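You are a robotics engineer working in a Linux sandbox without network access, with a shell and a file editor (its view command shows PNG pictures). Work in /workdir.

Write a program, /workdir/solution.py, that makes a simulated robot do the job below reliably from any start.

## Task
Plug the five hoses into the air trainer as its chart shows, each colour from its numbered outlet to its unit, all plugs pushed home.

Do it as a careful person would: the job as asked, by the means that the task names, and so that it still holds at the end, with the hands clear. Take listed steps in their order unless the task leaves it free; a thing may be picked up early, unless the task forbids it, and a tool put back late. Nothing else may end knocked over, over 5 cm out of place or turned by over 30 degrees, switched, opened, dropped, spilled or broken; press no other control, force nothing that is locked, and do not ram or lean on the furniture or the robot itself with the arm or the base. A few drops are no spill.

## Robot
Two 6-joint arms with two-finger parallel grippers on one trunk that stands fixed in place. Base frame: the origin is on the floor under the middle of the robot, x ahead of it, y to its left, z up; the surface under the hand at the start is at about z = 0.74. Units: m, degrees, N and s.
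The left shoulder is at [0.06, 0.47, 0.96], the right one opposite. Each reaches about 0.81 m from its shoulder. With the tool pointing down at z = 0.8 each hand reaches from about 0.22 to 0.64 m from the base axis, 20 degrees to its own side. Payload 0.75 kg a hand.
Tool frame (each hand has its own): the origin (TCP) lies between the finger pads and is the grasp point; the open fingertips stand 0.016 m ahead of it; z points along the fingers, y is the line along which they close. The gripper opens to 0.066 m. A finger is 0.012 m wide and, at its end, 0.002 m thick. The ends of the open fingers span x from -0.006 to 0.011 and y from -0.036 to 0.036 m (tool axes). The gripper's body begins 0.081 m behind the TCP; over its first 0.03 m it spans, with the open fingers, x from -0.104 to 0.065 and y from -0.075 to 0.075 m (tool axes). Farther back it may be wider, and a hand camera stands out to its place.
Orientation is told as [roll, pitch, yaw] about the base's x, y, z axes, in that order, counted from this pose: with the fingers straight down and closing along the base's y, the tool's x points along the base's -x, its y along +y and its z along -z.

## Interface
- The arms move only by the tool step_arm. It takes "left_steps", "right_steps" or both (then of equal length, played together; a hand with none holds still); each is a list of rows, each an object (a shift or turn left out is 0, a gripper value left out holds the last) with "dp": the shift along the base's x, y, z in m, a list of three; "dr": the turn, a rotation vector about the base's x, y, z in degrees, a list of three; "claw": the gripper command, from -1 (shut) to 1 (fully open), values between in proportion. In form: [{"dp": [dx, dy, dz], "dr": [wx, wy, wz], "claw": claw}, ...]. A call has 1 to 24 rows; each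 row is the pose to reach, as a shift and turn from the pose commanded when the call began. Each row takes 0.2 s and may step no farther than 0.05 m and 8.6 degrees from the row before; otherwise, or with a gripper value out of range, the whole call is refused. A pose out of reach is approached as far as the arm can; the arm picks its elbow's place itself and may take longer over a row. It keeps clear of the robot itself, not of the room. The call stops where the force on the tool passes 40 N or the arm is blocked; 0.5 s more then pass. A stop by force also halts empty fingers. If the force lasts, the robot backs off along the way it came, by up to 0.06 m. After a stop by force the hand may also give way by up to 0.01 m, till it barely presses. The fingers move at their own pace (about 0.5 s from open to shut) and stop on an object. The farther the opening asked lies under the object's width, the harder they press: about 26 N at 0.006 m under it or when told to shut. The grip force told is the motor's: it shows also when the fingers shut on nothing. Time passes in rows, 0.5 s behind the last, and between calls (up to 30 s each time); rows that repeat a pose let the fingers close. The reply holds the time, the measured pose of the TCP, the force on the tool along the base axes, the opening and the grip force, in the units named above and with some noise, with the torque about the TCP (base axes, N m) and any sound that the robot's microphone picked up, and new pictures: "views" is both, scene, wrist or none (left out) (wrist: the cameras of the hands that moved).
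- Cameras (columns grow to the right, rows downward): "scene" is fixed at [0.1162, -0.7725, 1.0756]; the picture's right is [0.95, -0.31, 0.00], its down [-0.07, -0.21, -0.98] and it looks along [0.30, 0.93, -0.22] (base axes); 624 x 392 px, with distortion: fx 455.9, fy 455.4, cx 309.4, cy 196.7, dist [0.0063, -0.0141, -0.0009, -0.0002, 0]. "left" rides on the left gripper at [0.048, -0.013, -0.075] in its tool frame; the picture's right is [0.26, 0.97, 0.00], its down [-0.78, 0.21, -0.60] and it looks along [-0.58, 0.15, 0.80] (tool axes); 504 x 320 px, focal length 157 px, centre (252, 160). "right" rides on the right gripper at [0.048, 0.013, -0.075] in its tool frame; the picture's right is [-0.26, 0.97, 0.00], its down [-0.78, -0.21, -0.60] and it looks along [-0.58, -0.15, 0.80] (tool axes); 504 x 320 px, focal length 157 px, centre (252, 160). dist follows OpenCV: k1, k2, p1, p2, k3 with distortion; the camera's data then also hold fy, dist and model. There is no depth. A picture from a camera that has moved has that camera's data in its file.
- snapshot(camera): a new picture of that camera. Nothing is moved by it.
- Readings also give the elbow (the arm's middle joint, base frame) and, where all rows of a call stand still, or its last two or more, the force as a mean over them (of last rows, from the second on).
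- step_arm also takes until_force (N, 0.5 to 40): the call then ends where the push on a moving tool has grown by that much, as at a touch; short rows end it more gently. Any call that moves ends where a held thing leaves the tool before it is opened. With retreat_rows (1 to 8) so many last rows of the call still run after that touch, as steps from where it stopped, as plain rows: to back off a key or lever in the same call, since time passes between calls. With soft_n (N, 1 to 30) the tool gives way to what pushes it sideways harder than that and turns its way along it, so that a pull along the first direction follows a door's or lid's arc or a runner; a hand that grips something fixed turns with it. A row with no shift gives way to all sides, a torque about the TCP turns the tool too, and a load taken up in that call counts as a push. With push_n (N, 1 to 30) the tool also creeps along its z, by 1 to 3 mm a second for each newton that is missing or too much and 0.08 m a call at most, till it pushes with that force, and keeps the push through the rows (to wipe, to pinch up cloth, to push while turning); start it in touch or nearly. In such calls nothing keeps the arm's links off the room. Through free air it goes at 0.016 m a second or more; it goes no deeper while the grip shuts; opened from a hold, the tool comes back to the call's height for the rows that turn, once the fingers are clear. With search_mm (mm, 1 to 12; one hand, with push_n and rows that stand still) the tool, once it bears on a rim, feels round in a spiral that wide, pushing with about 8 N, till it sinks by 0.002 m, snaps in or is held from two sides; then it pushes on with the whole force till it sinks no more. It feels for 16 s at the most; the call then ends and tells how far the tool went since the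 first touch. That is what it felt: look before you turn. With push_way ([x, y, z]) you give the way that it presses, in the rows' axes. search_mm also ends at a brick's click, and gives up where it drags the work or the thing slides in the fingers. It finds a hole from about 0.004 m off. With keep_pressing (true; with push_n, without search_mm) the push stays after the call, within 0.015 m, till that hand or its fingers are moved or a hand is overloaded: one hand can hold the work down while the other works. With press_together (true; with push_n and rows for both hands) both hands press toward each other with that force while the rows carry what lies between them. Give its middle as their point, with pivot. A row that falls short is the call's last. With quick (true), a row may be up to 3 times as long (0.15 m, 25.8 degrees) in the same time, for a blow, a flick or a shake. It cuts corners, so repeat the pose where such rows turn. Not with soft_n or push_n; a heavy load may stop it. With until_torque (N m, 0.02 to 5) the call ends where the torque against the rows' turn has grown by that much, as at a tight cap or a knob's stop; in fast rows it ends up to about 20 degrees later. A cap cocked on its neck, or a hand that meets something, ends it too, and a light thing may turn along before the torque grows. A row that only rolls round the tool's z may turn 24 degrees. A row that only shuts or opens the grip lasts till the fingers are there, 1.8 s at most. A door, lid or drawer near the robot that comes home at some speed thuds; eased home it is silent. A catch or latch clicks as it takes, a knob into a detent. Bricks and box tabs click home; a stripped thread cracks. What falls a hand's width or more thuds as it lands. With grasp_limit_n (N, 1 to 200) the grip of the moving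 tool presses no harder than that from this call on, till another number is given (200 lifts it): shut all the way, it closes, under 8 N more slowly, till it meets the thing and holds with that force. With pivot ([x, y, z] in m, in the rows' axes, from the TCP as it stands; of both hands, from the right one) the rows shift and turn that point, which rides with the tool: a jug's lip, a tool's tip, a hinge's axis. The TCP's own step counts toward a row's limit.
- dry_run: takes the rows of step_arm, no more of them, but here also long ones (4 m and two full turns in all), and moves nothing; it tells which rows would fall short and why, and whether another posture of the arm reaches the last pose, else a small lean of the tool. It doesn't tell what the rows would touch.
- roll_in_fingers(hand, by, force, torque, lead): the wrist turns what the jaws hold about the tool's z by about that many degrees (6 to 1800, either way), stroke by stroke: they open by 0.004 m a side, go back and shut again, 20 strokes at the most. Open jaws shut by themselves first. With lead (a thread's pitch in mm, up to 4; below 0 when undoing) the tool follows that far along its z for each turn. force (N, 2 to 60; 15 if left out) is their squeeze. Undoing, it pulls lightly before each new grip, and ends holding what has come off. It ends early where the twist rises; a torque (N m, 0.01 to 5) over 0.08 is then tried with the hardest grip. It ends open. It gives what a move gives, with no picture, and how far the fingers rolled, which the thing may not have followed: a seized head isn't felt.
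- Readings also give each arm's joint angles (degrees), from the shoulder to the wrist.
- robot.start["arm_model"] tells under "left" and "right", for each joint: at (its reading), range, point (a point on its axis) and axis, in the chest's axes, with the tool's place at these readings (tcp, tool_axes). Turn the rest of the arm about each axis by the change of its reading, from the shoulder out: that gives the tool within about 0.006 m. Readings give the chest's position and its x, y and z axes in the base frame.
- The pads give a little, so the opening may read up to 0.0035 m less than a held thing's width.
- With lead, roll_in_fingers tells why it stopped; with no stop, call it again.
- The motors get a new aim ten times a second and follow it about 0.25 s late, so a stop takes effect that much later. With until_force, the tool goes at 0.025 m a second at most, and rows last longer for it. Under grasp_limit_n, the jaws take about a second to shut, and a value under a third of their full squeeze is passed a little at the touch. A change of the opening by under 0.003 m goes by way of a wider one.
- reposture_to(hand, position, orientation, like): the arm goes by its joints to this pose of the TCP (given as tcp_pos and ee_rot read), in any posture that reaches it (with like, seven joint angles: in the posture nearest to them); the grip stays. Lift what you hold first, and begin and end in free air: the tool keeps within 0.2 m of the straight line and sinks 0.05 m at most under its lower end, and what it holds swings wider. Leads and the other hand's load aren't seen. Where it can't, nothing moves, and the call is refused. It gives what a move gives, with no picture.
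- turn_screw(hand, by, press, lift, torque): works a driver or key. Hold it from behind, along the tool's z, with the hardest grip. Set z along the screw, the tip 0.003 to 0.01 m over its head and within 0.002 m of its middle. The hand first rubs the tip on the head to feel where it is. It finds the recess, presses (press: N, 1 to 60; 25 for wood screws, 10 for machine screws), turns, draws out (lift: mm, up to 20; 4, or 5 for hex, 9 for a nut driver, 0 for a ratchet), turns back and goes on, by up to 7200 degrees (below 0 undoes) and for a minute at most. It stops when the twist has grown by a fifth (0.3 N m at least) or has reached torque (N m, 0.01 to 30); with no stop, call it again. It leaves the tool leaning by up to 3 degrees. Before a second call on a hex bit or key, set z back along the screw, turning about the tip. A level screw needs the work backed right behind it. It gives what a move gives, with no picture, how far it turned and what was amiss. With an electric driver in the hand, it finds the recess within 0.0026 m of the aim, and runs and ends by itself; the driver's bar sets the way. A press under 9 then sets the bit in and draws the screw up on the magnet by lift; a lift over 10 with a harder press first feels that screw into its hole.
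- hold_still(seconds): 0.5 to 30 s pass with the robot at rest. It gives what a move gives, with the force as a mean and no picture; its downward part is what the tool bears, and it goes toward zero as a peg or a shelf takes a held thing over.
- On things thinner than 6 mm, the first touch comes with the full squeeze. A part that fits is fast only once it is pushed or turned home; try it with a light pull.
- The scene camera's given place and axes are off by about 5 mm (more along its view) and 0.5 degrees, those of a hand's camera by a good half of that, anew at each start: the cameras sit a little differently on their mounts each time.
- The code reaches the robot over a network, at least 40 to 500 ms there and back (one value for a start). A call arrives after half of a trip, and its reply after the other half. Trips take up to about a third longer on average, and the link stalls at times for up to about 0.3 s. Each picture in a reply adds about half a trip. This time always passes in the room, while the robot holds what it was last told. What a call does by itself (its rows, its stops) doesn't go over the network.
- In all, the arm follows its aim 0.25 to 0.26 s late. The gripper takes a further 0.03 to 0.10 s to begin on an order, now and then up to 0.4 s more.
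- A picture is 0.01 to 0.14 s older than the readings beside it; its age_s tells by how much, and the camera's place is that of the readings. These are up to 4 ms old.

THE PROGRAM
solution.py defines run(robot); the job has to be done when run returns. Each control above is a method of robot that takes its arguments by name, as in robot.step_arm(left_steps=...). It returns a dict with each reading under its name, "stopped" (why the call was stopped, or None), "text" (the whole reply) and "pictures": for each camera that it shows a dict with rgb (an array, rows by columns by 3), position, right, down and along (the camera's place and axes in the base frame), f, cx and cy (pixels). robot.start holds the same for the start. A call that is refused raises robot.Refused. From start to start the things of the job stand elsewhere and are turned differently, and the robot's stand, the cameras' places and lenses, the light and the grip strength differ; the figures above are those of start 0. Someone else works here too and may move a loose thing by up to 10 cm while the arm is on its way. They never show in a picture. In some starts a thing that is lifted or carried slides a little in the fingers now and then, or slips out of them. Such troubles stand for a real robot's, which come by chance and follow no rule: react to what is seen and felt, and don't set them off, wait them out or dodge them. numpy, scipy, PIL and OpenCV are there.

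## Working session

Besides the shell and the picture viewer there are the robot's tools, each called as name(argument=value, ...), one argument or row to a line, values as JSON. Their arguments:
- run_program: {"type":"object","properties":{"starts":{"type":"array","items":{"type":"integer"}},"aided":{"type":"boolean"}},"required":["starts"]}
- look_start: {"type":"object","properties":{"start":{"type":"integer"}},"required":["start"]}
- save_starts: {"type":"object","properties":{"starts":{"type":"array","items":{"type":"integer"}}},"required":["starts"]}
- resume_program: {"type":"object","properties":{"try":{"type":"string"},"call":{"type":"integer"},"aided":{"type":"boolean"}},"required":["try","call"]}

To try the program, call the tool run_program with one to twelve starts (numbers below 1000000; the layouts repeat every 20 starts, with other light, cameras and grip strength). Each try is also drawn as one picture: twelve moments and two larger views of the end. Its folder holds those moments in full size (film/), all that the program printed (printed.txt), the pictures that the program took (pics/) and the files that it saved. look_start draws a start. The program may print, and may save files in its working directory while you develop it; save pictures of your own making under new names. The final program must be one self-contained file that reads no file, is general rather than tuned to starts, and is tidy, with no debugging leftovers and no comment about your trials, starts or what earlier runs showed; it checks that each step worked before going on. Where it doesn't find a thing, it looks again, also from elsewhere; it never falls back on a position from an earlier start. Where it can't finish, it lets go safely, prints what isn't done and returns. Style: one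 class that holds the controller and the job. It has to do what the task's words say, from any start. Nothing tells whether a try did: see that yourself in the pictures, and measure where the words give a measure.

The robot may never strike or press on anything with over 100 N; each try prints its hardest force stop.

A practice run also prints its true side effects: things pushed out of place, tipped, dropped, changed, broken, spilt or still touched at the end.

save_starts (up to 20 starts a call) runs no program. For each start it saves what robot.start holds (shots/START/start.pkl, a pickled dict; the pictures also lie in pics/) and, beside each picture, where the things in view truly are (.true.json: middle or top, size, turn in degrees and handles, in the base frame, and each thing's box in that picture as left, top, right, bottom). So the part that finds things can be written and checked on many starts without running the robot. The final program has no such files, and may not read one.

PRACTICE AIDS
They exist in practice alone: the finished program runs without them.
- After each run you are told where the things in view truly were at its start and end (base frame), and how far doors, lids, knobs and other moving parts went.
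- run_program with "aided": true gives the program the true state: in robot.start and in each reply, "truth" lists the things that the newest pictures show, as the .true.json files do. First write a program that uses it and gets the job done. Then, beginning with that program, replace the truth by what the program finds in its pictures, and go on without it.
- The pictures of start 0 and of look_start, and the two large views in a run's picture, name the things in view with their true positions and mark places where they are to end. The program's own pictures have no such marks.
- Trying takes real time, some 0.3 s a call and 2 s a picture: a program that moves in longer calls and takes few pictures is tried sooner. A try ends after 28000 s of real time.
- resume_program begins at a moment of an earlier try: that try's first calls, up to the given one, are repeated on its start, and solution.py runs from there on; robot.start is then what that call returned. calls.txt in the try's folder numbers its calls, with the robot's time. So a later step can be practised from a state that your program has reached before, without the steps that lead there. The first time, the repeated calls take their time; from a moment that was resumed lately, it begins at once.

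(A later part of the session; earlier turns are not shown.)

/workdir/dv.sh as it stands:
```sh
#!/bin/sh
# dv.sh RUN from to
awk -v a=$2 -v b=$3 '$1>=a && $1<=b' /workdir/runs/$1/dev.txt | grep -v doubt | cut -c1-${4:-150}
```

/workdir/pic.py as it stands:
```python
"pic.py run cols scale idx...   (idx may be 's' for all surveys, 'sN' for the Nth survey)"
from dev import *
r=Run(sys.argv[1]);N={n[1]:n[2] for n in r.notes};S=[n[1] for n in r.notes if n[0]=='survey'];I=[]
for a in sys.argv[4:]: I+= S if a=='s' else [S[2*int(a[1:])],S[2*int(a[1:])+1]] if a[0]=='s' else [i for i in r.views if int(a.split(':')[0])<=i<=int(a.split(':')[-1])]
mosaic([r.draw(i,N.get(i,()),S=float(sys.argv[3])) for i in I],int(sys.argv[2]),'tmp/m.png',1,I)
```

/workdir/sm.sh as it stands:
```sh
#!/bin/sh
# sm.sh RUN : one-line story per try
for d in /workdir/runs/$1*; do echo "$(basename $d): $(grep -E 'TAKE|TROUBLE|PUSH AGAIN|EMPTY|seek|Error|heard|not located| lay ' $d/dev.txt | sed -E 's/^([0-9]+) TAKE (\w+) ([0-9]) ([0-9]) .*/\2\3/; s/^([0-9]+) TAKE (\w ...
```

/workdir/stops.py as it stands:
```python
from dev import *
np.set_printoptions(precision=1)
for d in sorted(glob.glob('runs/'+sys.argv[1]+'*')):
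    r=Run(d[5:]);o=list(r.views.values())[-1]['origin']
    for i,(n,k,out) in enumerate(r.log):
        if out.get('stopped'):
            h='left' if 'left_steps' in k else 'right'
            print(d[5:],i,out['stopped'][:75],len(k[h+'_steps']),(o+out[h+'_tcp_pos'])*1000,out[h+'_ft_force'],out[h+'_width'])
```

run_program(
  starts=[102,114,122,134,101,103,105,106,108,109],
  aided=true,
)

```text
start 102: the program ran to its end; ended at 1396 s after 700 calls; force stops 0; side effects: none; picture: runs/026_start102/film.png
truly, at the start (base frame, m): green trainer hose middle [0.342, 0.085, 0.746]; green hose plug middle [0.403, 0.179, 0.748], turned -68.0 degrees; green hose plug middle [0.418, 0.136, 0.747], turned -65.0 degrees; yellow trainer hose middle [0.319, -0.156, 0.744]; yellow hose plug middle [0.399, -0.075, 0.747], turned -74.0 degrees; yellow hose plug middle [0.414, -0.127, 0.747], turned -74.0 degrees; red trainer hose middle [0.324, 0.194, 0.744]; red hose plug middle [0.374, 0.295, 0.747], turned -62.0 degrees; red hose plug middle [0.4, 0.248, 0.747], turned -62.0 degrees; blue trainer hose middle [0.341, 0.029, 0.746]; blue hose plug middle [0.454, 0.039, 0.747], turned -118.0 degrees; blue hose plug middle [0.426, -0.006, 0.747], turned -118.0 degrees; black trainer hose middle [0.294, -0.296, 0.744]; black hose plug middle [0.342, -0.194, 0.747], turned -61.0 degrees; black hose plug middle [0.369, -0.241, 0.747], turned -61.0 degrees; caddy end piece middle [0.435, 0.413, 0.83], turned -90.0 degrees
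truly, at the end (base frame, m): green trainer hose middle [0.404, 0.142, 0.785]; green hose plug middle [0.49, 0.02, 0.788], turned 88.0 degrees; green hose plug middle [0.49, 0.25, 0.788], turned 92.0 degrees; yellow trainer hose middle [0.396, -0.12, 0.774]; yellow hose plug middle [0.49, -0.017, 0.788], turned -89.0 degrees; yellow hose plug middle [0.49, -0.204, 0.788], turned -92.0 degrees; red trainer hose middle [0.403, 0.053, 0.788]; red hose plug middle [0.49, 0.175, 0.788], turned -89.0 degrees; red hose plug middle [0.49, -0.053, 0.788], turned -91.0 degrees; blue trainer hose middle [0.397, -0.007, 0.779]; blue hose plug middle [0.49, 0.1, 0.788], turned -89.0 degrees; blue hose plug middle [0.49, -0.088, 0.788], turned -92.0 degrees; black trainer hose middle [0.397, -0.222, 0.767]; black hose plug middle [0.49, -0.125, 0.788], turned -89.0 degrees; black hose plug middle [0.49, -0.285, 0.788], turned -91.0 degrees; caddy end piece middle [0.435, 0.413, 0.83], turned -90.0 degrees
All ten plugs are home.
plugged 10 troubles 0 real 1757 cpu 175 mem 461

start 114: the program ran to its end; ended at 1423 s after 756 calls; force stops 0; side effects: none; picture: runs/026_start114/film.png
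truly, at the start (base frame, m): green trainer hose middle [0.343, 0.122, 0.746]; green hose plug middle [0.418, 0.208, 0.748], turned -74.0 degrees; green hose plug middle [0.426, 0.159, 0.747], turned -74.0 degrees; yellow trainer hose middle [0.288, -0.071, 0.744]; yellow hose plug middle [0.381, -0.006, 0.747], turned -90.0 degrees; yellow hose plug middle [0.381, -0.06, 0.747], turned -90.0 degrees; red trainer hose middle [0.325, 0.294, 0.744]; red hose plug middle [0.437, 0.308, 0.747], turned -118.0 degrees; red hose plug middle [0.412, 0.26, 0.747], turned -118.0 degrees; blue trainer hose middle [0.308, 0.041, 0.747]; blue hose plug middle [0.418, 0.065, 0.747], turned -111.0 degrees; blue hose plug middle [0.397, 0.024, 0.747], turned -108.0 degrees; black trainer hose middle [0.374, -0.2, 0.744]; black hose plug middle [0.427, -0.1, 0.747], turned -63.0 degrees; black hose plug middle [0.451, -0.148, 0.747], turned -63.0 degrees; caddy end piece middle [0.435, 0.463, 0.83], turned -90.0 degrees
truly, at the end (base frame, m): green trainer hose middle [0.404, 0.192, 0.789]; green hose plug middle [0.49, 0.07, 0.788], turned 88.0 degrees; green hose plug middle [0.49, 0.3, 0.788], turned 91.0 degrees; yellow trainer hose middle [0.397, -0.075, 0.775]; yellow hose plug middle [0.49, 0.032, 0.788], turned -88.0 degrees; yellow hose plug middle [0.49, -0.154, 0.788], turned -92.0 degrees; red trainer hose middle [0.403, 0.103, 0.791]; red hose plug middle [0.49, 0.225, 0.788], turned -90.0 degrees; red hose plug middle [0.49, -0.002, 0.788], turned -93.0 degrees; blue trainer hose middle [0.397, 0.043, 0.783]; blue hose plug middle [0.49, 0.15, 0.788], turned -89.0 degrees; blue hose plug middle [0.49, -0.038, 0.788], turned -92.0 degrees; black trainer hose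 middle [0.396, -0.172, 0.77]; black hose plug middle [0.49, -0.076, 0.788], turned -88.0 degrees; black hose plug middle [0.49, -0.235, 0.788], turned -91.0 degrees; caddy end piece middle [0.435, 0.463, 0.83], turned -90.0 degrees
All ten plugs are home.
plugged 10 troubles 0 real 1785 cpu 185 mem 457

start 122: the program ran to its end; ended at 1640 s after 735 calls; force stops 0; side effects: none; picture: runs/026_start122/film.png
truly, at the start (base frame, m): green trainer hose middle [0.342, 0.085, 0.746]; green hose plug middle [0.403, 0.179, 0.748], turned -68.0 degrees; green hose plug middle [0.418, 0.136, 0.747], turned -65.0 degrees; yellow trainer hose middle [0.319, -0.156, 0.744]; yellow hose plug middle [0.399, -0.075, 0.747], turned -74.0 degrees; yellow hose plug middle [0.414, -0.127, 0.747], turned -74.0 degrees; red trainer hose middle [0.324, 0.194, 0.744]; red hose plug middle [0.374, 0.295, 0.747], turned -62.0 degrees; red hose plug middle [0.4, 0.248, 0.747], turned -62.0 degrees; blue trainer hose middle [0.341, 0.029, 0.746]; blue hose plug middle [0.454, 0.039, 0.747], turned -118.0 degrees; blue hose plug middle [0.426, -0.006, 0.747], turned -118.0 degrees; black trainer hose middle [0.294, -0.296, 0.744]; black hose plug middle [0.342, -0.194, 0.747], turned -61.0 degrees; black hose plug middle [0.369, -0.241, 0.747], turned -61.0 degrees; caddy end piece middle [0.435, 0.413, 0.83], turned -90.0 degrees
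truly, at the end (base frame, m): green trainer hose middle [0.408, 0.137, 0.799]; green hose plug middle [0.49, 0.019, 0.788], turned 89.0 degrees; green hose plug middle [0.49, 0.25, 0.788], turned 91.0 degrees; yellow trainer hose middle [0.396, -0.119, 0.774]; yellow hose plug middle [0.49, -0.017, 0.788], turned -90.0 degrees; yellow hose plug middle [0.49, -0.204, 0.788], turned -92.0 degrees; red trainer hose middle [0.403, 0.053, 0.79]; red hose plug middle [0.49, 0.175, 0.788], turned -89.0 degrees; red hose plug middle [0.49, -0.052, 0.788], turned -92.0 degrees; blue trainer hose middle [0.397, -0.007, 0.779]; blue hose plug middle [0.49, 0.1, 0.788], turned -89.0 degrees; blue hose plug middle [0.49, -0.088, 0.788], turned -92.0 degrees; black trainer hose middle [0.396, -0.221, 0.769]; black hose plug middle [0.49, -0.125, 0.788], turned -90.0 degrees; black hose plug middle [0.49, -0.285, 0.788], turned -91.0 degrees; caddy end piece middle [0.435, 0.413, 0.83], turned -90.0 degrees
All ten plugs are home.
plugged 10 troubles 0 real 2065 cpu 180 mem 458

start 134: the program ran to its end; ended at 1772 s after 821 calls; force stops 0; side effects: none; picture: runs/026_start134/film.png
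truly, at the start (base frame, m): green trainer hose middle [0.343, 0.122, 0.746]; green hose plug middle [0.418, 0.208, 0.748], turned -74.0 degrees; green hose plug middle [0.426, 0.159, 0.747], turned -74.0 degrees; yellow trainer hose middle [0.288, -0.071, 0.744]; yellow hose plug middle [0.381, -0.006, 0.747], turned -90.0 degrees; yellow hose plug middle [0.381, -0.06, 0.747], turned -90.0 degrees; red trainer hose middle [0.325, 0.294, 0.744]; red hose plug middle [0.437, 0.308, 0.747], turned -118.0 degrees; red hose plug middle [0.412, 0.26, 0.747], turned -118.0 degrees; blue trainer hose middle [0.308, 0.041, 0.747]; blue hose plug middle [0.418, 0.065, 0.747], turned -111.0 degrees; blue hose plug middle [0.397, 0.024, 0.747], turned -108.0 degrees; black trainer hose middle [0.374, -0.2, 0.744]; black hose plug middle [0.427, -0.1, 0.747], turned -63.0 degrees; black hose plug middle [0.451, -0.148, 0.747], turned -63.0 degrees; caddy end piece middle [0.435, 0.463, 0.83], turned -90.0 degrees
truly, at the end (base frame, m): green trainer hose middle [0.404, 0.192, 0.784]; green hose plug middle [0.49, 0.07, 0.788], turned 88.0 degrees; green hose plug middle [0.49, 0.3, 0.788], turned 91.0 degrees; yellow trainer hose middle [0.397, -0.075, 0.778]; yellow hose plug middle [0.49, 0.032, 0.788], turned -88.0 degrees; yellow hose plug middle [0.49, -0.154, 0.788], turned -92.0 degrees; red trainer hose middle [0.403, 0.103, 0.788]; red hose plug middle [0.49, 0.225, 0.788], turned -89.0 degrees; red hose plug middle [0.49, -0.003, 0.788], turned -91.0 degrees; blue trainer hose middle [0.397, 0.043, 0.781]; blue hose plug middle [0.49, 0.15, 0.788], turned -89.0 degrees; blue hose plug middle [0.49, -0.038, 0.788], turned -92.0 degrees; black trainer hose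 middle [0.395, -0.171, 0.773]; black hose plug middle [0.49, -0.075, 0.788], turned -90.0 degrees; black hose plug middle [0.49, -0.235, 0.788], turned -91.0 degrees; caddy end piece middle [0.435, 0.463, 0.83], turned -90.0 degrees
All ten plugs are home.
plugged 10 troubles 2 real 2272 cpu 217 mem 458

start 101: the program ran to its end; ended at 1512 s after 801 calls; force stops 0; side effects: none; picture: runs/026_start101/film.png
truly, at the start (base frame, m): green trainer hose middle [0.328, 0.163, 0.744]; green hose plug middle [0.392, 0.256, 0.747], turned -70.0 degrees; green hose plug middle [0.411, 0.205, 0.747], turned -69.0 degrees; yellow trainer hose middle [0.298, -0.073, 0.744]; yellow hose plug middle [0.363, 0.017, 0.747], turned -70.0 degrees; yellow hose plug middle [0.361, -0.011, 0.747], turned -54.0 degrees; red trainer hose middle [0.312, 0.417, 0.744]; red hose plug middle [0.425, 0.426, 0.747], turned -121.0 degrees; red hose plug middle [0.397, 0.379, 0.747], turned -121.0 degrees; blue trainer hose middle [0.282, 0.057, 0.746]; blue hose plug middle [0.373, 0.124, 0.748], turned -88.0 degrees; blue hose plug middle [0.374, 0.072, 0.747], turned -87.0 degrees; black trainer hose middle [0.417, -0.281, 0.738]; black hose plug middle [0.409, -0.17, 0.748], turned -26.0 degrees; black hose plug middle [0.376, -0.211, 0.749], turned 13.0 degrees; caddy end piece middle [0.435, 0.513, 0.83], turned -90.0 degrees
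truly, at the end (base frame, m): green trainer hose middle [0.404, 0.227, 0.781]; green hose plug middle [0.49, 0.35, 0.788], turned -89.0 degrees; green hose plug middle [0.49, 0.12, 0.788], turned -92.0 degrees; yellow trainer hose middle [0.397, -0.024, 0.778]; yellow hose plug middle [0.49, 0.083, 0.788], turned -90.0 degrees; yellow hose plug middle [0.49, -0.104, 0.788], turned -92.0 degrees; red trainer hose middle [0.403, 0.153, 0.785]; red hose plug middle [0.49, 0.275, 0.788], turned -90.0 degrees; red hose plug middle [0.49, 0.048, 0.788], turned -92.0 degrees; blue trainer hose middle [0.397, 0.093, 0.777]; blue hose plug middle [0.49, 0.2, 0.788], turned -89.0 degrees; blue hose plug middle [0.49, 0.012, 0.788], turned -92.0 degrees; black trainer hose middle [0.407, -0.096, 0.772]; black hose plug middle [0.49, -0.184, 0.788], turned -92.0 degrees; black hose plug middle [0.49, -0.026, 0.788], turned -88.0 degrees; caddy end piece middle [0.435, 0.513, 0.83], turned -90.0 degrees
All ten plugs are home.
plugged 10 troubles 1 real 1902 cpu 204 mem 458

start 103: the program ran to its end; ended at 1697 s after 871 calls; force stops 0; side effects: none; picture: runs/026_start103/film.png
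truly, at the start (base frame, m): green trainer hose middle [0.361, 0.018, 0.749]; green hose plug middle [0.428, 0.105, 0.747], turned -59.0 degrees; green hose plug middle [0.456, 0.059, 0.747], turned -59.0 degrees; yellow trainer hose middle [0.342, -0.205, 0.744]; yellow hose plug middle [0.424, -0.126, 0.747], turned -82.0 degrees; yellow hose plug middle [0.432, -0.18, 0.747], turned -81.0 degrees; red trainer hose middle [0.311, 0.164, 0.744]; red hose plug middle [0.41, 0.219, 0.747], turned -96.0 degrees; red hose plug middle [0.404, 0.165, 0.747], turned -96.0 degrees; blue trainer hose middle [0.317, -0.03, 0.744]; blue hose plug middle [0.427, -0.008, 0.747], turned -114.0 degrees; blue hose plug middle [0.406, -0.057, 0.747], turned -114.0 degrees; black trainer hose middle [0.363, -0.362, 0.744]; black hose plug middle [0.432, -0.272, 0.747], turned -73.0 degrees; black hose plug middle [0.448, -0.324, 0.747], turned -73.0 degrees; caddy end piece middle [0.485, 0.363, 0.83], turned -90.0 degrees
truly, at the end (base frame, m): green trainer hose middle [0.512, 0.092, 0.814]; green hose plug middle [0.54, 0.199, 0.788], turned -88.0 degrees; green hose plug middle [0.54, -0.031, 0.788], turned -89.0 degrees; yellow trainer hose middle [0.447, -0.174, 0.775]; yellow hose plug middle [0.54, -0.067, 0.788], turned -89.0 degrees; yellow hose plug middle [0.54, -0.254, 0.788], turned -92.0 degrees; red trainer hose middle [0.453, 0.002, 0.78]; red hose plug middle [0.54, 0.124, 0.788], turned -88.0 degrees; red hose plug middle [0.54, -0.103, 0.788], turned -91.0 degrees; blue trainer hose middle [0.447, -0.056, 0.776]; blue hose plug middle [0.54, 0.049, 0.788], turned -88.0 degrees; blue hose plug middle [0.54, -0.138, 0.788], turned -92.0 degrees; black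 trainer hose middle [0.447, -0.27, 0.768]; black hose plug middle [0.54, -0.175, 0.788], turned -89.0 degrees; black hose plug middle [0.54, -0.335, 0.788], turned -90.0 degrees; caddy end piece middle [0.485, 0.363, 0.83], turned -90.0 degrees
All ten plugs are home.
plugged 10 troubles 1 real 2228 cpu 206 mem 459

start 105: the program ran to its end; ended at 1213 s after 659 calls; force stops 0; side effects: none; picture: runs/026_start105/film.png
truly, at the start (base frame, m): green trainer hose middle [0.333, 0.184, 0.744]; green hose plug middle [0.438, 0.226, 0.747], turned -103.0 degrees; green hose plug middle [0.425, 0.173, 0.747], turned -103.0 degrees; yellow trainer hose middle [0.333, -0.051, 0.744]; yellow hose plug middle [0.44, -0.013, 0.747], turned -106.0 degrees; yellow hose plug middle [0.425, -0.065, 0.747], turned -106.0 degrees; red trainer hose middle [0.296, 0.273, 0.744]; red hose plug middle [0.396, 0.326, 0.747], turned -97.0 degrees; red hose plug middle [0.389, 0.272, 0.747], turned -97.0 degrees; blue trainer hose middle [0.312, 0.024, 0.744]; blue hose plug middle [0.39, 0.106, 0.747], turned -79.0 degrees; blue hose plug middle [0.4, 0.052, 0.747], turned -79.0 degrees; black trainer hose middle [0.352, -0.274, 0.744]; black hose plug middle [0.396, -0.17, 0.747], turned -58.0 degrees; black hose plug middle [0.425, -0.216, 0.747], turned -58.0 degrees; caddy end piece middle [0.435, 0.463, 0.83], turned -90.0 degrees
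truly, at the end (base frame, m): green trainer hose middle [0.404, 0.177, 0.781]; green hose plug middle [0.49, 0.3, 0.788], turned -89.0 degrees; green hose plug middle [0.49, 0.07, 0.788], turned -92.0 degrees; yellow trainer hose middle [0.397, -0.073, 0.774]; yellow hose plug middle [0.49, 0.033, 0.788], turned -89.0 degrees; yellow hose plug middle [0.49, -0.154, 0.788], turned -92.0 degrees; red trainer hose middle [0.403, 0.103, 0.786]; red hose plug middle [0.49, 0.225, 0.788], turned -89.0 degrees; red hose plug middle [0.49, -0.002, 0.788], turned -92.0 degrees; blue trainer hose middle [0.398, 0.043, 0.776]; blue hose plug middle [0.49, 0.15, 0.788], turned -89.0 degrees; blue hose plug middle [0.49, -0.038, 0.788], turned -92.0 degrees; black trainer hose middle [0.397, -0.17, 0.767]; black hose plug middle [0.49, -0.075, 0.788], turned -90.0 degrees; black hose plug middle [0.49, -0.235, 0.788], turned -91.0 degrees; caddy end piece middle [0.435, 0.463, 0.83], turned -90.0 degrees
All ten plugs are home.
plugged 10 troubles 0 real 1501 cpu 166 mem 460

start 106: the program ran to its end; ended at 1203 s after 632 calls; force stops 0; side effects: none; picture: runs/026_start106/film.png
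truly, at the start (base frame, m): green trainer hose middle [0.336, 0.017, 0.744]; green hose plug middle [0.404, 0.107, 0.747], turned -72.0 degrees; green hose plug middle [0.421, 0.056, 0.747], turned -72.0 degrees; yellow trainer hose middle [0.296, -0.172, 0.746]; yellow hose plug middle [0.394, -0.113, 0.748], turned -94.0 degrees; yellow hose plug middle [0.39, -0.175, 0.747], turned -98.0 degrees; red trainer hose middle [0.276, 0.186, 0.744]; red hose plug middle [0.365, 0.256, 0.747], turned -87.0 degrees; red hose plug middle [0.367, 0.202, 0.747], turned -87.0 degrees; blue trainer hose middle [0.347, -0.079, 0.744]; blue hose plug middle [0.425, 0.003, 0.747], turned -79.0 degrees; blue hose plug middle [0.435, -0.051, 0.747], turned -79.0 degrees; black trainer hose middle [0.364, -0.319, 0.744]; black hose plug middle [0.456, -0.254, 0.747], turned -90.0 degrees; black hose plug middle [0.456, -0.308, 0.747], turned -90.0 degrees; caddy end piece middle [0.435, 0.363, 0.83], turned -90.0 degrees
truly, at the end (base frame, m): green trainer hose middle [0.404, 0.078, 0.78]; green hose plug middle [0.49, 0.2, 0.788], turned -89.0 degrees; green hose plug middle [0.49, -0.03, 0.788], turned -93.0 degrees; yellow trainer hose middle [0.397, -0.174, 0.775]; yellow hose plug middle [0.49, -0.067, 0.788], turned -90.0 degrees; yellow hose plug middle [0.49, -0.254, 0.788], turned -92.0 degrees; red trainer hose middle [0.403, 0.002, 0.785]; red hose plug middle [0.49, 0.125, 0.788], turned -89.0 degrees; red hose plug middle [0.49, -0.102, 0.788], turned -92.0 degrees; blue trainer hose middle [0.398, -0.057, 0.775]; blue hose plug middle [0.49, 0.049, 0.788], turned -88.0 degrees; blue hose plug middle [0.49, -0.138, 0.788], turned -92.0 degrees; black trainer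 hose middle [0.395, -0.271, 0.772]; black hose plug middle [0.49, -0.175, 0.788], turned -90.0 degrees; black hose plug middle [0.49, -0.334, 0.788], turned -92.0 degrees; caddy end piece middle [0.435, 0.363, 0.83], turned -90.0 degrees
All ten plugs are home.
plugged 10 troubles 0 real 1516 cpu 167 mem 457

start 108: the program ran to its end; ended at 1426 s after 691 calls; force stops 0; side effects: none; picture: runs/026_start108/film.png
truly, at the start (base frame, m): green trainer hose middle [0.279, 0.256, 0.744]; green hose plug middle [0.392, 0.261, 0.747], turned -123.0 degrees; green hose plug middle [0.363, 0.215, 0.747], turned -123.0 degrees; yellow trainer hose middle [0.351, -0.033, 0.747]; yellow hose plug middle [0.432, 0.043, 0.747], turned -67.0 degrees; yellow hose plug middle [0.453, -0.006, 0.747], turned -67.0 degrees; red trainer hose middle [0.363, 0.288, 0.751]; red hose plug middle [0.435, 0.375, 0.747], turned -74.0 degrees; red hose plug middle [0.45, 0.323, 0.747], turned -74.0 degrees; blue trainer hose middle [0.283, 0.025, 0.744]; blue hose plug middle [0.345, 0.119, 0.747], turned -68.0 degrees; blue hose plug middle [0.365, 0.069, 0.747], turned -68.0 degrees; black trainer hose middle [0.319, -0.144, 0.744]; black hose plug middle [0.394, -0.06, 0.747], turned -77.0 degrees; black hose plug middle [0.406, -0.112, 0.747], turned -77.0 degrees; caddy end piece middle [0.435, 0.513, 0.83], turned -90.0 degrees
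truly, at the end (base frame, m): green trainer hose middle [0.409, 0.222, 0.789]; green hose plug middle [0.49, 0.35, 0.788], turned -89.0 degrees; green hose plug middle [0.49, 0.12, 0.788], turned -92.0 degrees; yellow trainer hose middle [0.393, -0.014, 0.774]; yellow hose plug middle [0.49, 0.083, 0.788], turned -89.0 degrees; yellow hose plug middle [0.49, -0.105, 0.788], turned -91.0 degrees; red trainer hose middle [0.403, 0.153, 0.782]; red hose plug middle [0.49, 0.275, 0.788], turned -88.0 degrees; red hose plug middle [0.49, 0.048, 0.788], turned -92.0 degrees; blue trainer hose middle [0.397, 0.094, 0.777]; blue hose plug middle [0.49, 0.2, 0.788], turned -89.0 degrees; blue hose plug middle [0.49, 0.012, 0.788], turned -92.0 degrees; black trainer hose middle [0.396, -0.121, 0.771]; black hose plug middle [0.49, -0.025, 0.788], turned -89.0 degrees; black hose plug middle [0.49, -0.184, 0.788], turned -91.0 degrees; caddy end piece middle [0.435, 0.513, 0.83], turned -90.0 degrees
All ten plugs are home.
plugged 10 troubles 0 real 1793 cpu 174 mem 459

start 109: the program ran to its end; ended at 1427 s after 641 calls; force stops 0; side effects: none; picture: runs/026_start109/film.png
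truly, at the start (base frame, m): green trainer hose middle [0.328, 0.135, 0.744]; green hose plug middle [0.429, 0.186, 0.747], turned -98.0 degrees; green hose plug middle [0.421, 0.133, 0.747], turned -99.0 degrees; yellow trainer hose middle [0.332, -0.087, 0.744]; yellow hose plug middle [0.433, -0.036, 0.747], turned -87.0 degrees; yellow hose plug middle [0.435, -0.09, 0.747], turned -87.0 degrees; red trainer hose middle [0.341, 0.266, 0.744]; red hose plug middle [0.401, 0.361, 0.747], turned -68.0 degrees; red hose plug middle [0.422, 0.311, 0.747], turned -68.0 degrees; blue trainer hose middle [0.252, 0.014, 0.744]; blue hose plug middle [0.345, 0.077, 0.747], turned -90.0 degrees; blue hose plug middle [0.344, 0.025, 0.747], turned -90.0 degrees; black trainer hose middle [0.248, -0.192, 0.744]; black hose plug middle [0.35, -0.143, 0.747], turned -100.0 degrees; black hose plug middle [0.341, -0.196, 0.747], turned -100.0 degrees; caddy end piece middle [0.435, 0.463, 0.83], turned -90.0 degrees
truly, at the end (base frame, m): green trainer hose middle [0.405, 0.178, 0.776]; green hose plug middle [0.49, 0.3, 0.788], turned -89.0 degrees; green hose plug middle [0.49, 0.07, 0.788], turned -92.0 degrees; yellow trainer hose middle [0.395, -0.067, 0.771]; yellow hose plug middle [0.49, 0.032, 0.788], turned -88.0 degrees; yellow hose plug middle [0.49, -0.154, 0.788], turned -92.0 degrees; red trainer hose middle [0.403, 0.102, 0.782]; red hose plug middle [0.49, 0.224, 0.788], turned -88.0 degrees; red hose plug middle [0.49, -0.003, 0.788], turned -91.0 degrees; blue trainer hose middle [0.397, 0.044, 0.778]; blue hose plug middle [0.49, 0.15, 0.788], turned -90.0 degrees; blue hose plug middle [0.49, -0.038, 0.788], turned -92.0 degrees; black trainer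 hose middle [0.395, -0.172, 0.776]; black hose plug middle [0.49, -0.075, 0.788], turned -89.0 degrees; black hose plug middle [0.49, -0.235, 0.788], turned -91.0 degrees; caddy end piece middle [0.435, 0.463, 0.83], turned -90.0 degrees
All ten plugs are home.
plugged 10 troubles 0 real 1724 cpu 161 mem 459
```

```bash
cd /workdir; sh sm.sh 026
```

```text
026_start101: black9;88 PUSH AGAIN 9 0.0125;black7;140 TROUBLE the fingers stand 0.0000 m apart and have no proper hold;black7;lay;246 seat 7 black EMPTY 0.05;black7;303 PUSH AGAIN 7 0.0130;yellow8;yellow4;blue6;blue2;green3;green0;661 not located;red5;red1;778 not located;
026_start102: black9;black7;yellow8;yellow4;blue6;blue2;green3;394 not located;448:green0-unplug;462 ['heard: pop'];497 seat 3 green EMPTY 0.01;green3;red5;red1;
026_start103: black9;black7;148 PUSH AGAIN 7 0.0129;yellow8;yellow4;blue6;blue2;392 not located;394 PUSH AGAIN 2 0.0123;green3;green0;550:red5-None;lay;red5;red1;lay;693 seek red [-0.05  0.1   0.  ];693:red1-tug;red1;764 PUSH AGAIN 1 0.0090;785 TROUBLE the left hand was stopped: stopped in row 6 (left hand): the arm was blocked; the commanded pose is now the measured one;789 not located;797 PUSH AGAIN 3 0.0121;832 PUSH AGAIN 0 0.0118;
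026_start105: black9;black7;146 PUSH AGAIN 7 0.0127;yellow8;yellow4;blue6;blue2;green3;green0;red5;red1;
026_start106: black9;black7;yellow8;yellow4;blue6;blue2;green3;green0;red5;red1;
026_start108: black9;black7;yellow8;yellow4;blue6;blue2;red5;red1;green3;555:green0-tug;green0;595 not located;633 PUSH AGAIN 1 0.0129;665 PUSH AGAIN 7 0.0127;
026_start109: yellow8;yellow4;black9;black7;262 PUSH AGAIN 7 0.0126;green3;green0;blue6;blue2;red5;red1;
026_start114: black9;black7;yellow8;yellow4;blue6;blue2;green3;464:green0-unplug;478 ['heard: pop'];507 seat 3 green EMPTY 0.01;green3;608:red5-tug;red5;red1;
026_start122: black9;black7;yellow8;yellow4;blue6;blue2;green3;452:green0-unplug;467 ['heard: pop'];497 seat 3 green EMPTY 0.01;green3;red5;red1;695 PUSH AGAIN 0 0.0129;
026_start134: black9;black7;yellow8;179 TROUBLE the right hand was stopped: stopped in row 8 (right hand): the held thing left the tool; the commanded pose is now the measured one;yellow8;yellow4;blue6;blue2;green3;450 TROUBLE the left hand was stopped: stopped in row 1 (left hand): the held thing left the tool; the commanded pose is now the measured one;green0;lay;green0;green3;616 PUSH AGAIN 3 0.0129;654:red5-tug;red5;red1;796 PUSH AGAIN 7 0.0129;
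```

View /workdir/runs/026_start103/film.png

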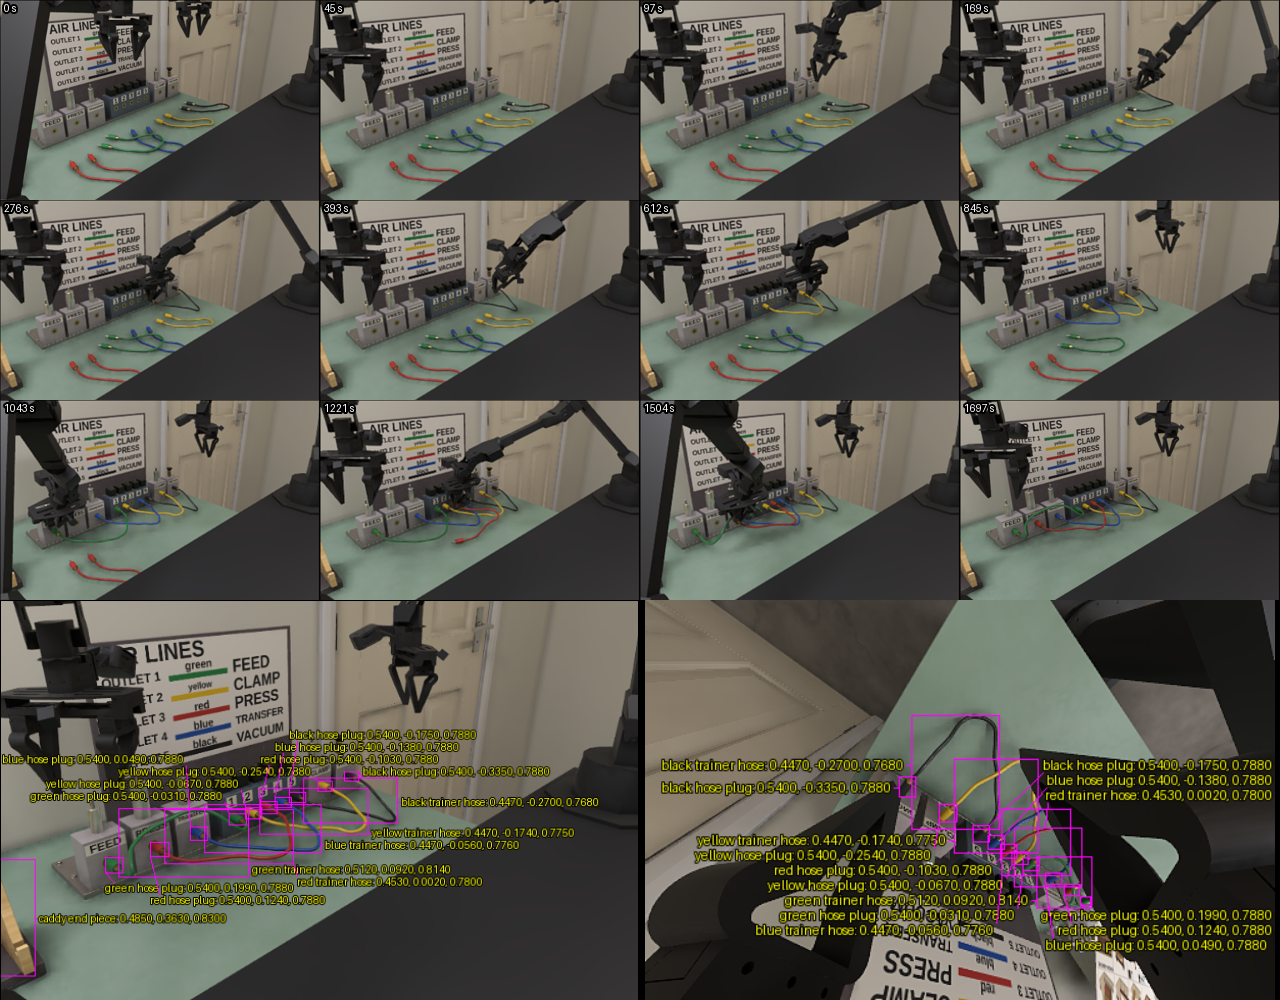

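```bash
cd /workdir && sh dv.sh 026_start103 640 800 150 | grep -v -E "  at " | head -90
```

```text
643 survey {9: 'black', 7: 'black', 8: 'yellow', 4: 'yellow', 6: 'blue', 2: 'blue', 3: 'green', 0: 'green', 5: 'red'} 1
643   red 1 (-173.1 113.4 10.1 h64 p-10) score 0.88 drawback -16.0 snag 0
643     take left t26 s1 cost 1.2 total -14.5
643     unplug right t26 sNone cost 22.1 total 6.3
643 TAKE red 1 1 left
647 again (-173.1 114.7 7.8 h70 p-1) 0.95
647 refined (-172.5 113.4 7.0 h72 p0) true(-172.6 114.1 8.0 h70 p0)
647   grip 10 0.03 None cost 9.9 [-174.55  111.79   19.54]
656   closed 0.0138
660 lay (-180.0 110.1 11.5 h19 p0)
686 survey {9: 'black', 7: 'black', 8: 'yellow', 4: 'yellow', 6: 'blue', 2: 'blue', 3: 'green', 0: 'green', 5: 'red'} 1
686   swap red 1 [1]
686   red 1 (-54.8 97.1 7.5 h22 p-0) score 0.33 drawback -16.0 snag 16
686     take left t33 s1 cost 15.5 total 12.5
686     unplug right t26 sNone cost 22.1 total 7.4
686     tug right at [-152.91  -18.71   35.28] by [-53.03  53.03  57.  ] cost 14.2 total 2.6
693 seek red [-0.05  0.1   0.  ]
693   swap red 1 [1]
693   red 1 (-54.9 96.5 8.6 h22 p-6) score 0.33 drawback -16.0 snag 16
693     take left t33 s1 cost 15.8 total 12.8
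693     unplug right t26 sNone cost 22.1 total 7.4
693     tug right at [-153.73  -19.15   33.01] by [-53.03  53.03  57.  ] cost 14.3 total 2.7
693 TAKE red 1 tug right
696   grip 0 0.02 [-0.05  0.05  0.    0.    0.    1.  ] cost 14.3 [-153.28  -19.17   30.82]
702   closed 0.0051
729 survey {9: 'black', 7: 'black', 8: 'yellow', 4: 'yellow', 6: 'blue', 2: 'blue', 3: 'green', 0: 'green', 5: 'red'} 1
729   red 1 (-121.5 123.2 9.4 h43 p-11) score 0.66 drawback -16.0 snag 0
729     take left t26 s1 cost 1.5 total -13.8
729     unplug right t26 sNone cost 22.1 total 6.7
729 TAKE red 1 1 left
733 again (-121.4 123.5 9.8 h45 p-5) 0.75
733 refined (-120.8 123.4 7.6 h47 p1) true(-120.4 124.5 8.0 h47 p0)
733   grip 33 0.03 1 cost 2.5 [-127.63  120.15   18.61]
739   closed 0.0135
746 hold 0.0135 (-38.4 222.6 49.0 h-0 p0) (-36.9 222.7 49.1 h-1 p-0) true(-36.0 222.0 49.0 h1 p0)
753   aimed (0, 0) [-1.02 -0.93  1.24] [-5.3 -7.1  0.3]
754     push 1 [ -0.26 227.45  46.87] [-7.09 -7.56  1.9 ] 0.0135 False 
755     push 3 [  1.19 227.8   48.01] [-8.58 -8.99 -0.96] 0.0135 False 
756     push 5 [  5.88 228.31  48.12] [-8.93 -8.38  1.95] 0.0135 False 
757     push 7 [  8.51 228.16  47.76] [-15.98  -4.82   4.77] 0.0135 False 
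758     push 9 [  8.94 227.36  46.22] [-20.14  -2.27   5.61] 0.0138 False stopped in row 4 (left hand): the arm was blocked; the commanded pose is now
764 seat 1 red 0.78 (-16.9 226.7 47.9 h4 p0) true(-17.0 226.9 48.0 h4 p0)
764 PUSH AGAIN 1 0.009026760962359551
773     repush 5 [-23.45 228.74  58.52] [-9.87  1.32  1.88] 0.0138 False 
774     repush 7 [-23.3  228.67  58.67] [-12.31   2.09   2.16] 0.0138 False 
775     repush 9 [-22.93 228.49  58.73] [-12.66   1.26   2.56] 0.0138 False 
776     repush 11 [-22.14 228.68  58.63] [-15.41   2.19   2.33] 0.0138 False 
777     repush 13 [-20.5  228.57  58.57] [-14.33  -0.34  -0.03] 0.0138 False 
778     repush 15 [-18.44 228.66  58.94] [-14.17  -0.96  -1.4 ] 0.0138 True 
784 seat 1 red 0.77 (-12.3 227.3 47.9 h1 p0) true(-12.0 226.9 48.0 h2 p1)
785 TROUBLE the left hand was stopped: stopped in row 6 (left hand): the arm was blocked; the commanded pose is now the measured one
787 seat 0 green 0.74 (-12.7 303.9 48.0 h0 p0) true(-12.0 304.0 48.0 h-2 p1)
789 not located
791 seat 1 red 0.79 (-12.8 227.4 48.0 h1 p0) true(-12.0 226.9 48.0 h2 p1)
793 seat 2 blue 0.79 (-12.7 152.4 48.0 h1 p0) true(-12.0 152.0 48.0 h2 p1)
797 seat 3 green 0.65 (-13.9 72.2 48.0 h1 p0) true(-14.0 72.0 48.0 h0 p1)
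797 PUSH AGAIN 3 0.012137716884475333
```

```bash
cd /workdir && sh dv.sh 026_start102 448 500 150 | head -40; python stops.py 026
```

```text
448 survey {9: 'black', 7: 'black', 8: 'yellow', 4: 'yellow', 6: 'blue', 2: 'blue', 3: 'green'} 3
448   green 0 (-46.9 -4.0 8.1 h-14 p-4) score 0.54 drawback -16.0 snag 4
448     take left t33 s0 cost 4.6 total 3.6
448     unplug left t33 s0 cost 5.3 total -9.8
448   red 5 (-99.9 300.0 8.0 h31 p-3) score 0.87 drawback 18.9 snag 0
448   red 1 (-126.0 347.5 8.2 h31 p-4) score 0.79 drawback 35.9 snag 0
448 TAKE green 0 unplug left
456   at [0.66 0.41 0.39] [-3.6  4.7  0.3]
456   at [0.66 0.41 0.39] [-3.6  4.7  0.3]
457     draw 0 14.541369038781838 [-3.45  4.49  0.6 ] 0.0137
458     draw -3 14.448349062430331 [ 4.28 -5.   -4.47] 0.0137
459     draw -6 14.473357325640091 [ 9.   -7.27 -3.46] 0.0137
460     draw -9 13.13432672614135 [10.1  -4.28 -3.74] 0.0137
461     draw -12 12.249648905796676 [11.98 -4.17 -4.73] 0.0137
462 ['heard: pop']
462     draw -15 3.9829187685258836 [6.86 1.29 1.8 ] 0.0137
463     draw -18 -48.98314229445843 [ 2.93 -5.62 -2.26] 0.0137
464   unplugged [-5.89 72.97 46.19] 0.0137
469 hold 0.0137 (-37.8 303.3 48.6 h-0 p-0) (-37.8 303.3 48.3 h-0 p-0) true(-38.0 303.0 48.0 h180 p0)
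476   aimed (8, 0) [-1.26  0.58  0.23] [-2.2  1.8 -0.1]
477     push 1 [  1.64 303.27  47.82] [-2.1   1.61  0.79] 0.0137 False 
478     push 3 [  3.66 302.94  47.82] [-4.57  1.5   1.13] 0.0137 False 
479     push 5 [  4.89 302.98  47.69] [-7.06  2.07  1.52] 0.0137 False 
480     push 7 [  7.3  302.85  47.8 ] [-5.6   0.58 -0.01] 0.0137 False 
481     push 9 [  9.12 302.76  47.74] [-9.95  1.71  1.34] 0.0137 False 
482     push 11 [ 10.02 302.55  47.5 ] [-12.79   2.03   1.32] 0.0137 False 
483     push 13 [ 12.46 302.82  47.75] [-12.61   1.03  -0.16] 0.0137 False 
484     push 15 [ 14.67 302.63  47.5 ] [-14.9    1.79   0.91] 0.0137 True 
491 seat 0 green 0.81 (-12.1 302.6 48.0 h-0 p0) true(-12.0 303.0 48.0 h180 p0)
493 seat 2 blue 0.75 (-12.4 152.6 47.9 h1 p0) true(-12.0 153.0 48.0 h1 p0)
497 seat 3 green EMPTY 0.01
500 seat 4 yellow 0.77 (-12.1 35.2 48.0 h1 p0) true(-12.0 34.9 48.0 h2 p0)
026_start103 758 stopped in row 4 (left hand): the arm was blocked; the commanded pose is no 4 [-31.6 228.3  57.9] [0.2, -0.5, 4.3] 0.0138
026_start103 785 stopped in row 6 (left hand): the arm was blocked; the commanded pose is no 6 [-66.4 220.9  96. ] [-4.0, -0.6, -0.8] 0.0651
026_start134 179 stopped in row 8 (right hand): the held thing left the tool; the commanded  8 [ -85.  -144.7   94.7] [-0.7, -0.6, 0.4] 0.0
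026_start134 450 stopped in row 1 (left hand): the held thing left the tool; the commanded p 3 [-39.8  68.1  80.2] [-2.4, 2.3, 0.0] 0.0
026_start134 610 stopped in row 4 (left hand): the arm was blocked; the commanded pose is no 4 [-13.5  70.6  58.8] [-1.0, 1.5, 4.9] 0.0135
```

```bash
cd /workdir && python pic.py 026_start103 3 0.9 733 746 764 784 787 791
```

```text
(no output)
```

View /workdir/tmp/m.png

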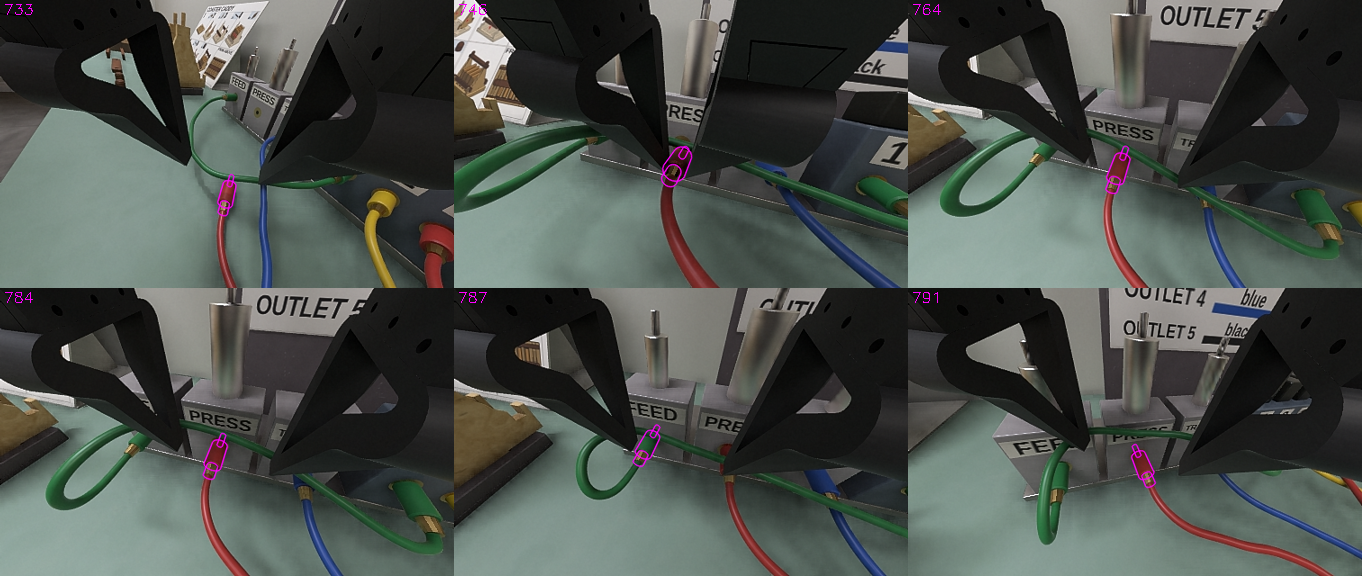

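```bash
cd /workdir && cat > sb.py <<'E'
import glob,re,sys,numpy as np,collections
D=collections.defaultdict(list)
for R in sys.argv[1:]:
  for d in sorted(glob.glob('runs/%s_*'%R)):
    for l in open(d+'/dev.txt'):
        m=re.match(r'(\d+) seat (\d) (\w+) (\S+) \((\S+) .* true\((\S+) ',l)
        if m: D[int(m[2])].append((float(m[5]),float(m[6])))
for k in sorted(D):
    a=np.array(D[k]);h=a[a[:,1]>-12.4];o=a[a[:,1]<=-12.4]
    print(k,len(h),'home: mean %.2f sd %.2f min %.1f max %.1f'%(h[:,0].mean(),h[:,0].std(),h[:,0].min(),h[:,0].max()),'| out:',' '.join('%.1f/%.0f'%tuple(x) for x in o))
E
python sb.py 025 026
```

```text
0 42 home: mean -12.46 sd 0.37 min -14.1 max -11.9 | out: 
1 42 home: mean -11.92 sd 0.37 min -13.1 max -11.4 | out: -12.6/-13 -13.1/-13 -16.9/-17
2 46 home: mean -12.43 sd 0.27 min -13.6 max -11.9 | out: -13.2/-13 -15.4/-16
3 47 home: mean -12.29 sd 0.30 min -13.1 max -11.6 | out: -14.1/-14 -13.9/-14
4 44 home: mean -11.49 sd 0.35 min -12.3 max -10.8 | out: -13.5/-13 -10.0/-15 -15.2/-15
5 40 home: mean -11.41 sd 0.48 min -12.1 max -10.5 | out: -11.8/-13 -12.6/-13 -13.3/-13
6 45 home: mean -12.51 sd 0.16 min -12.8 max -12.2 | out: 
7 52 home: mean -12.57 sd 0.29 min -13.3 max -12.1 | out: -13.2/-13 -13.5/-13 -13.2/-13
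8 41 home: mean -11.88 sd 0.45 min -12.8 max -10.5 | out: -12.7/-13 -12.7/-13 -12.7/-13 -12.8/-13 -21.3/-21
9 47 home: mean -12.32 sd 0.30 min -13.4 max -11.8 | out: 
```

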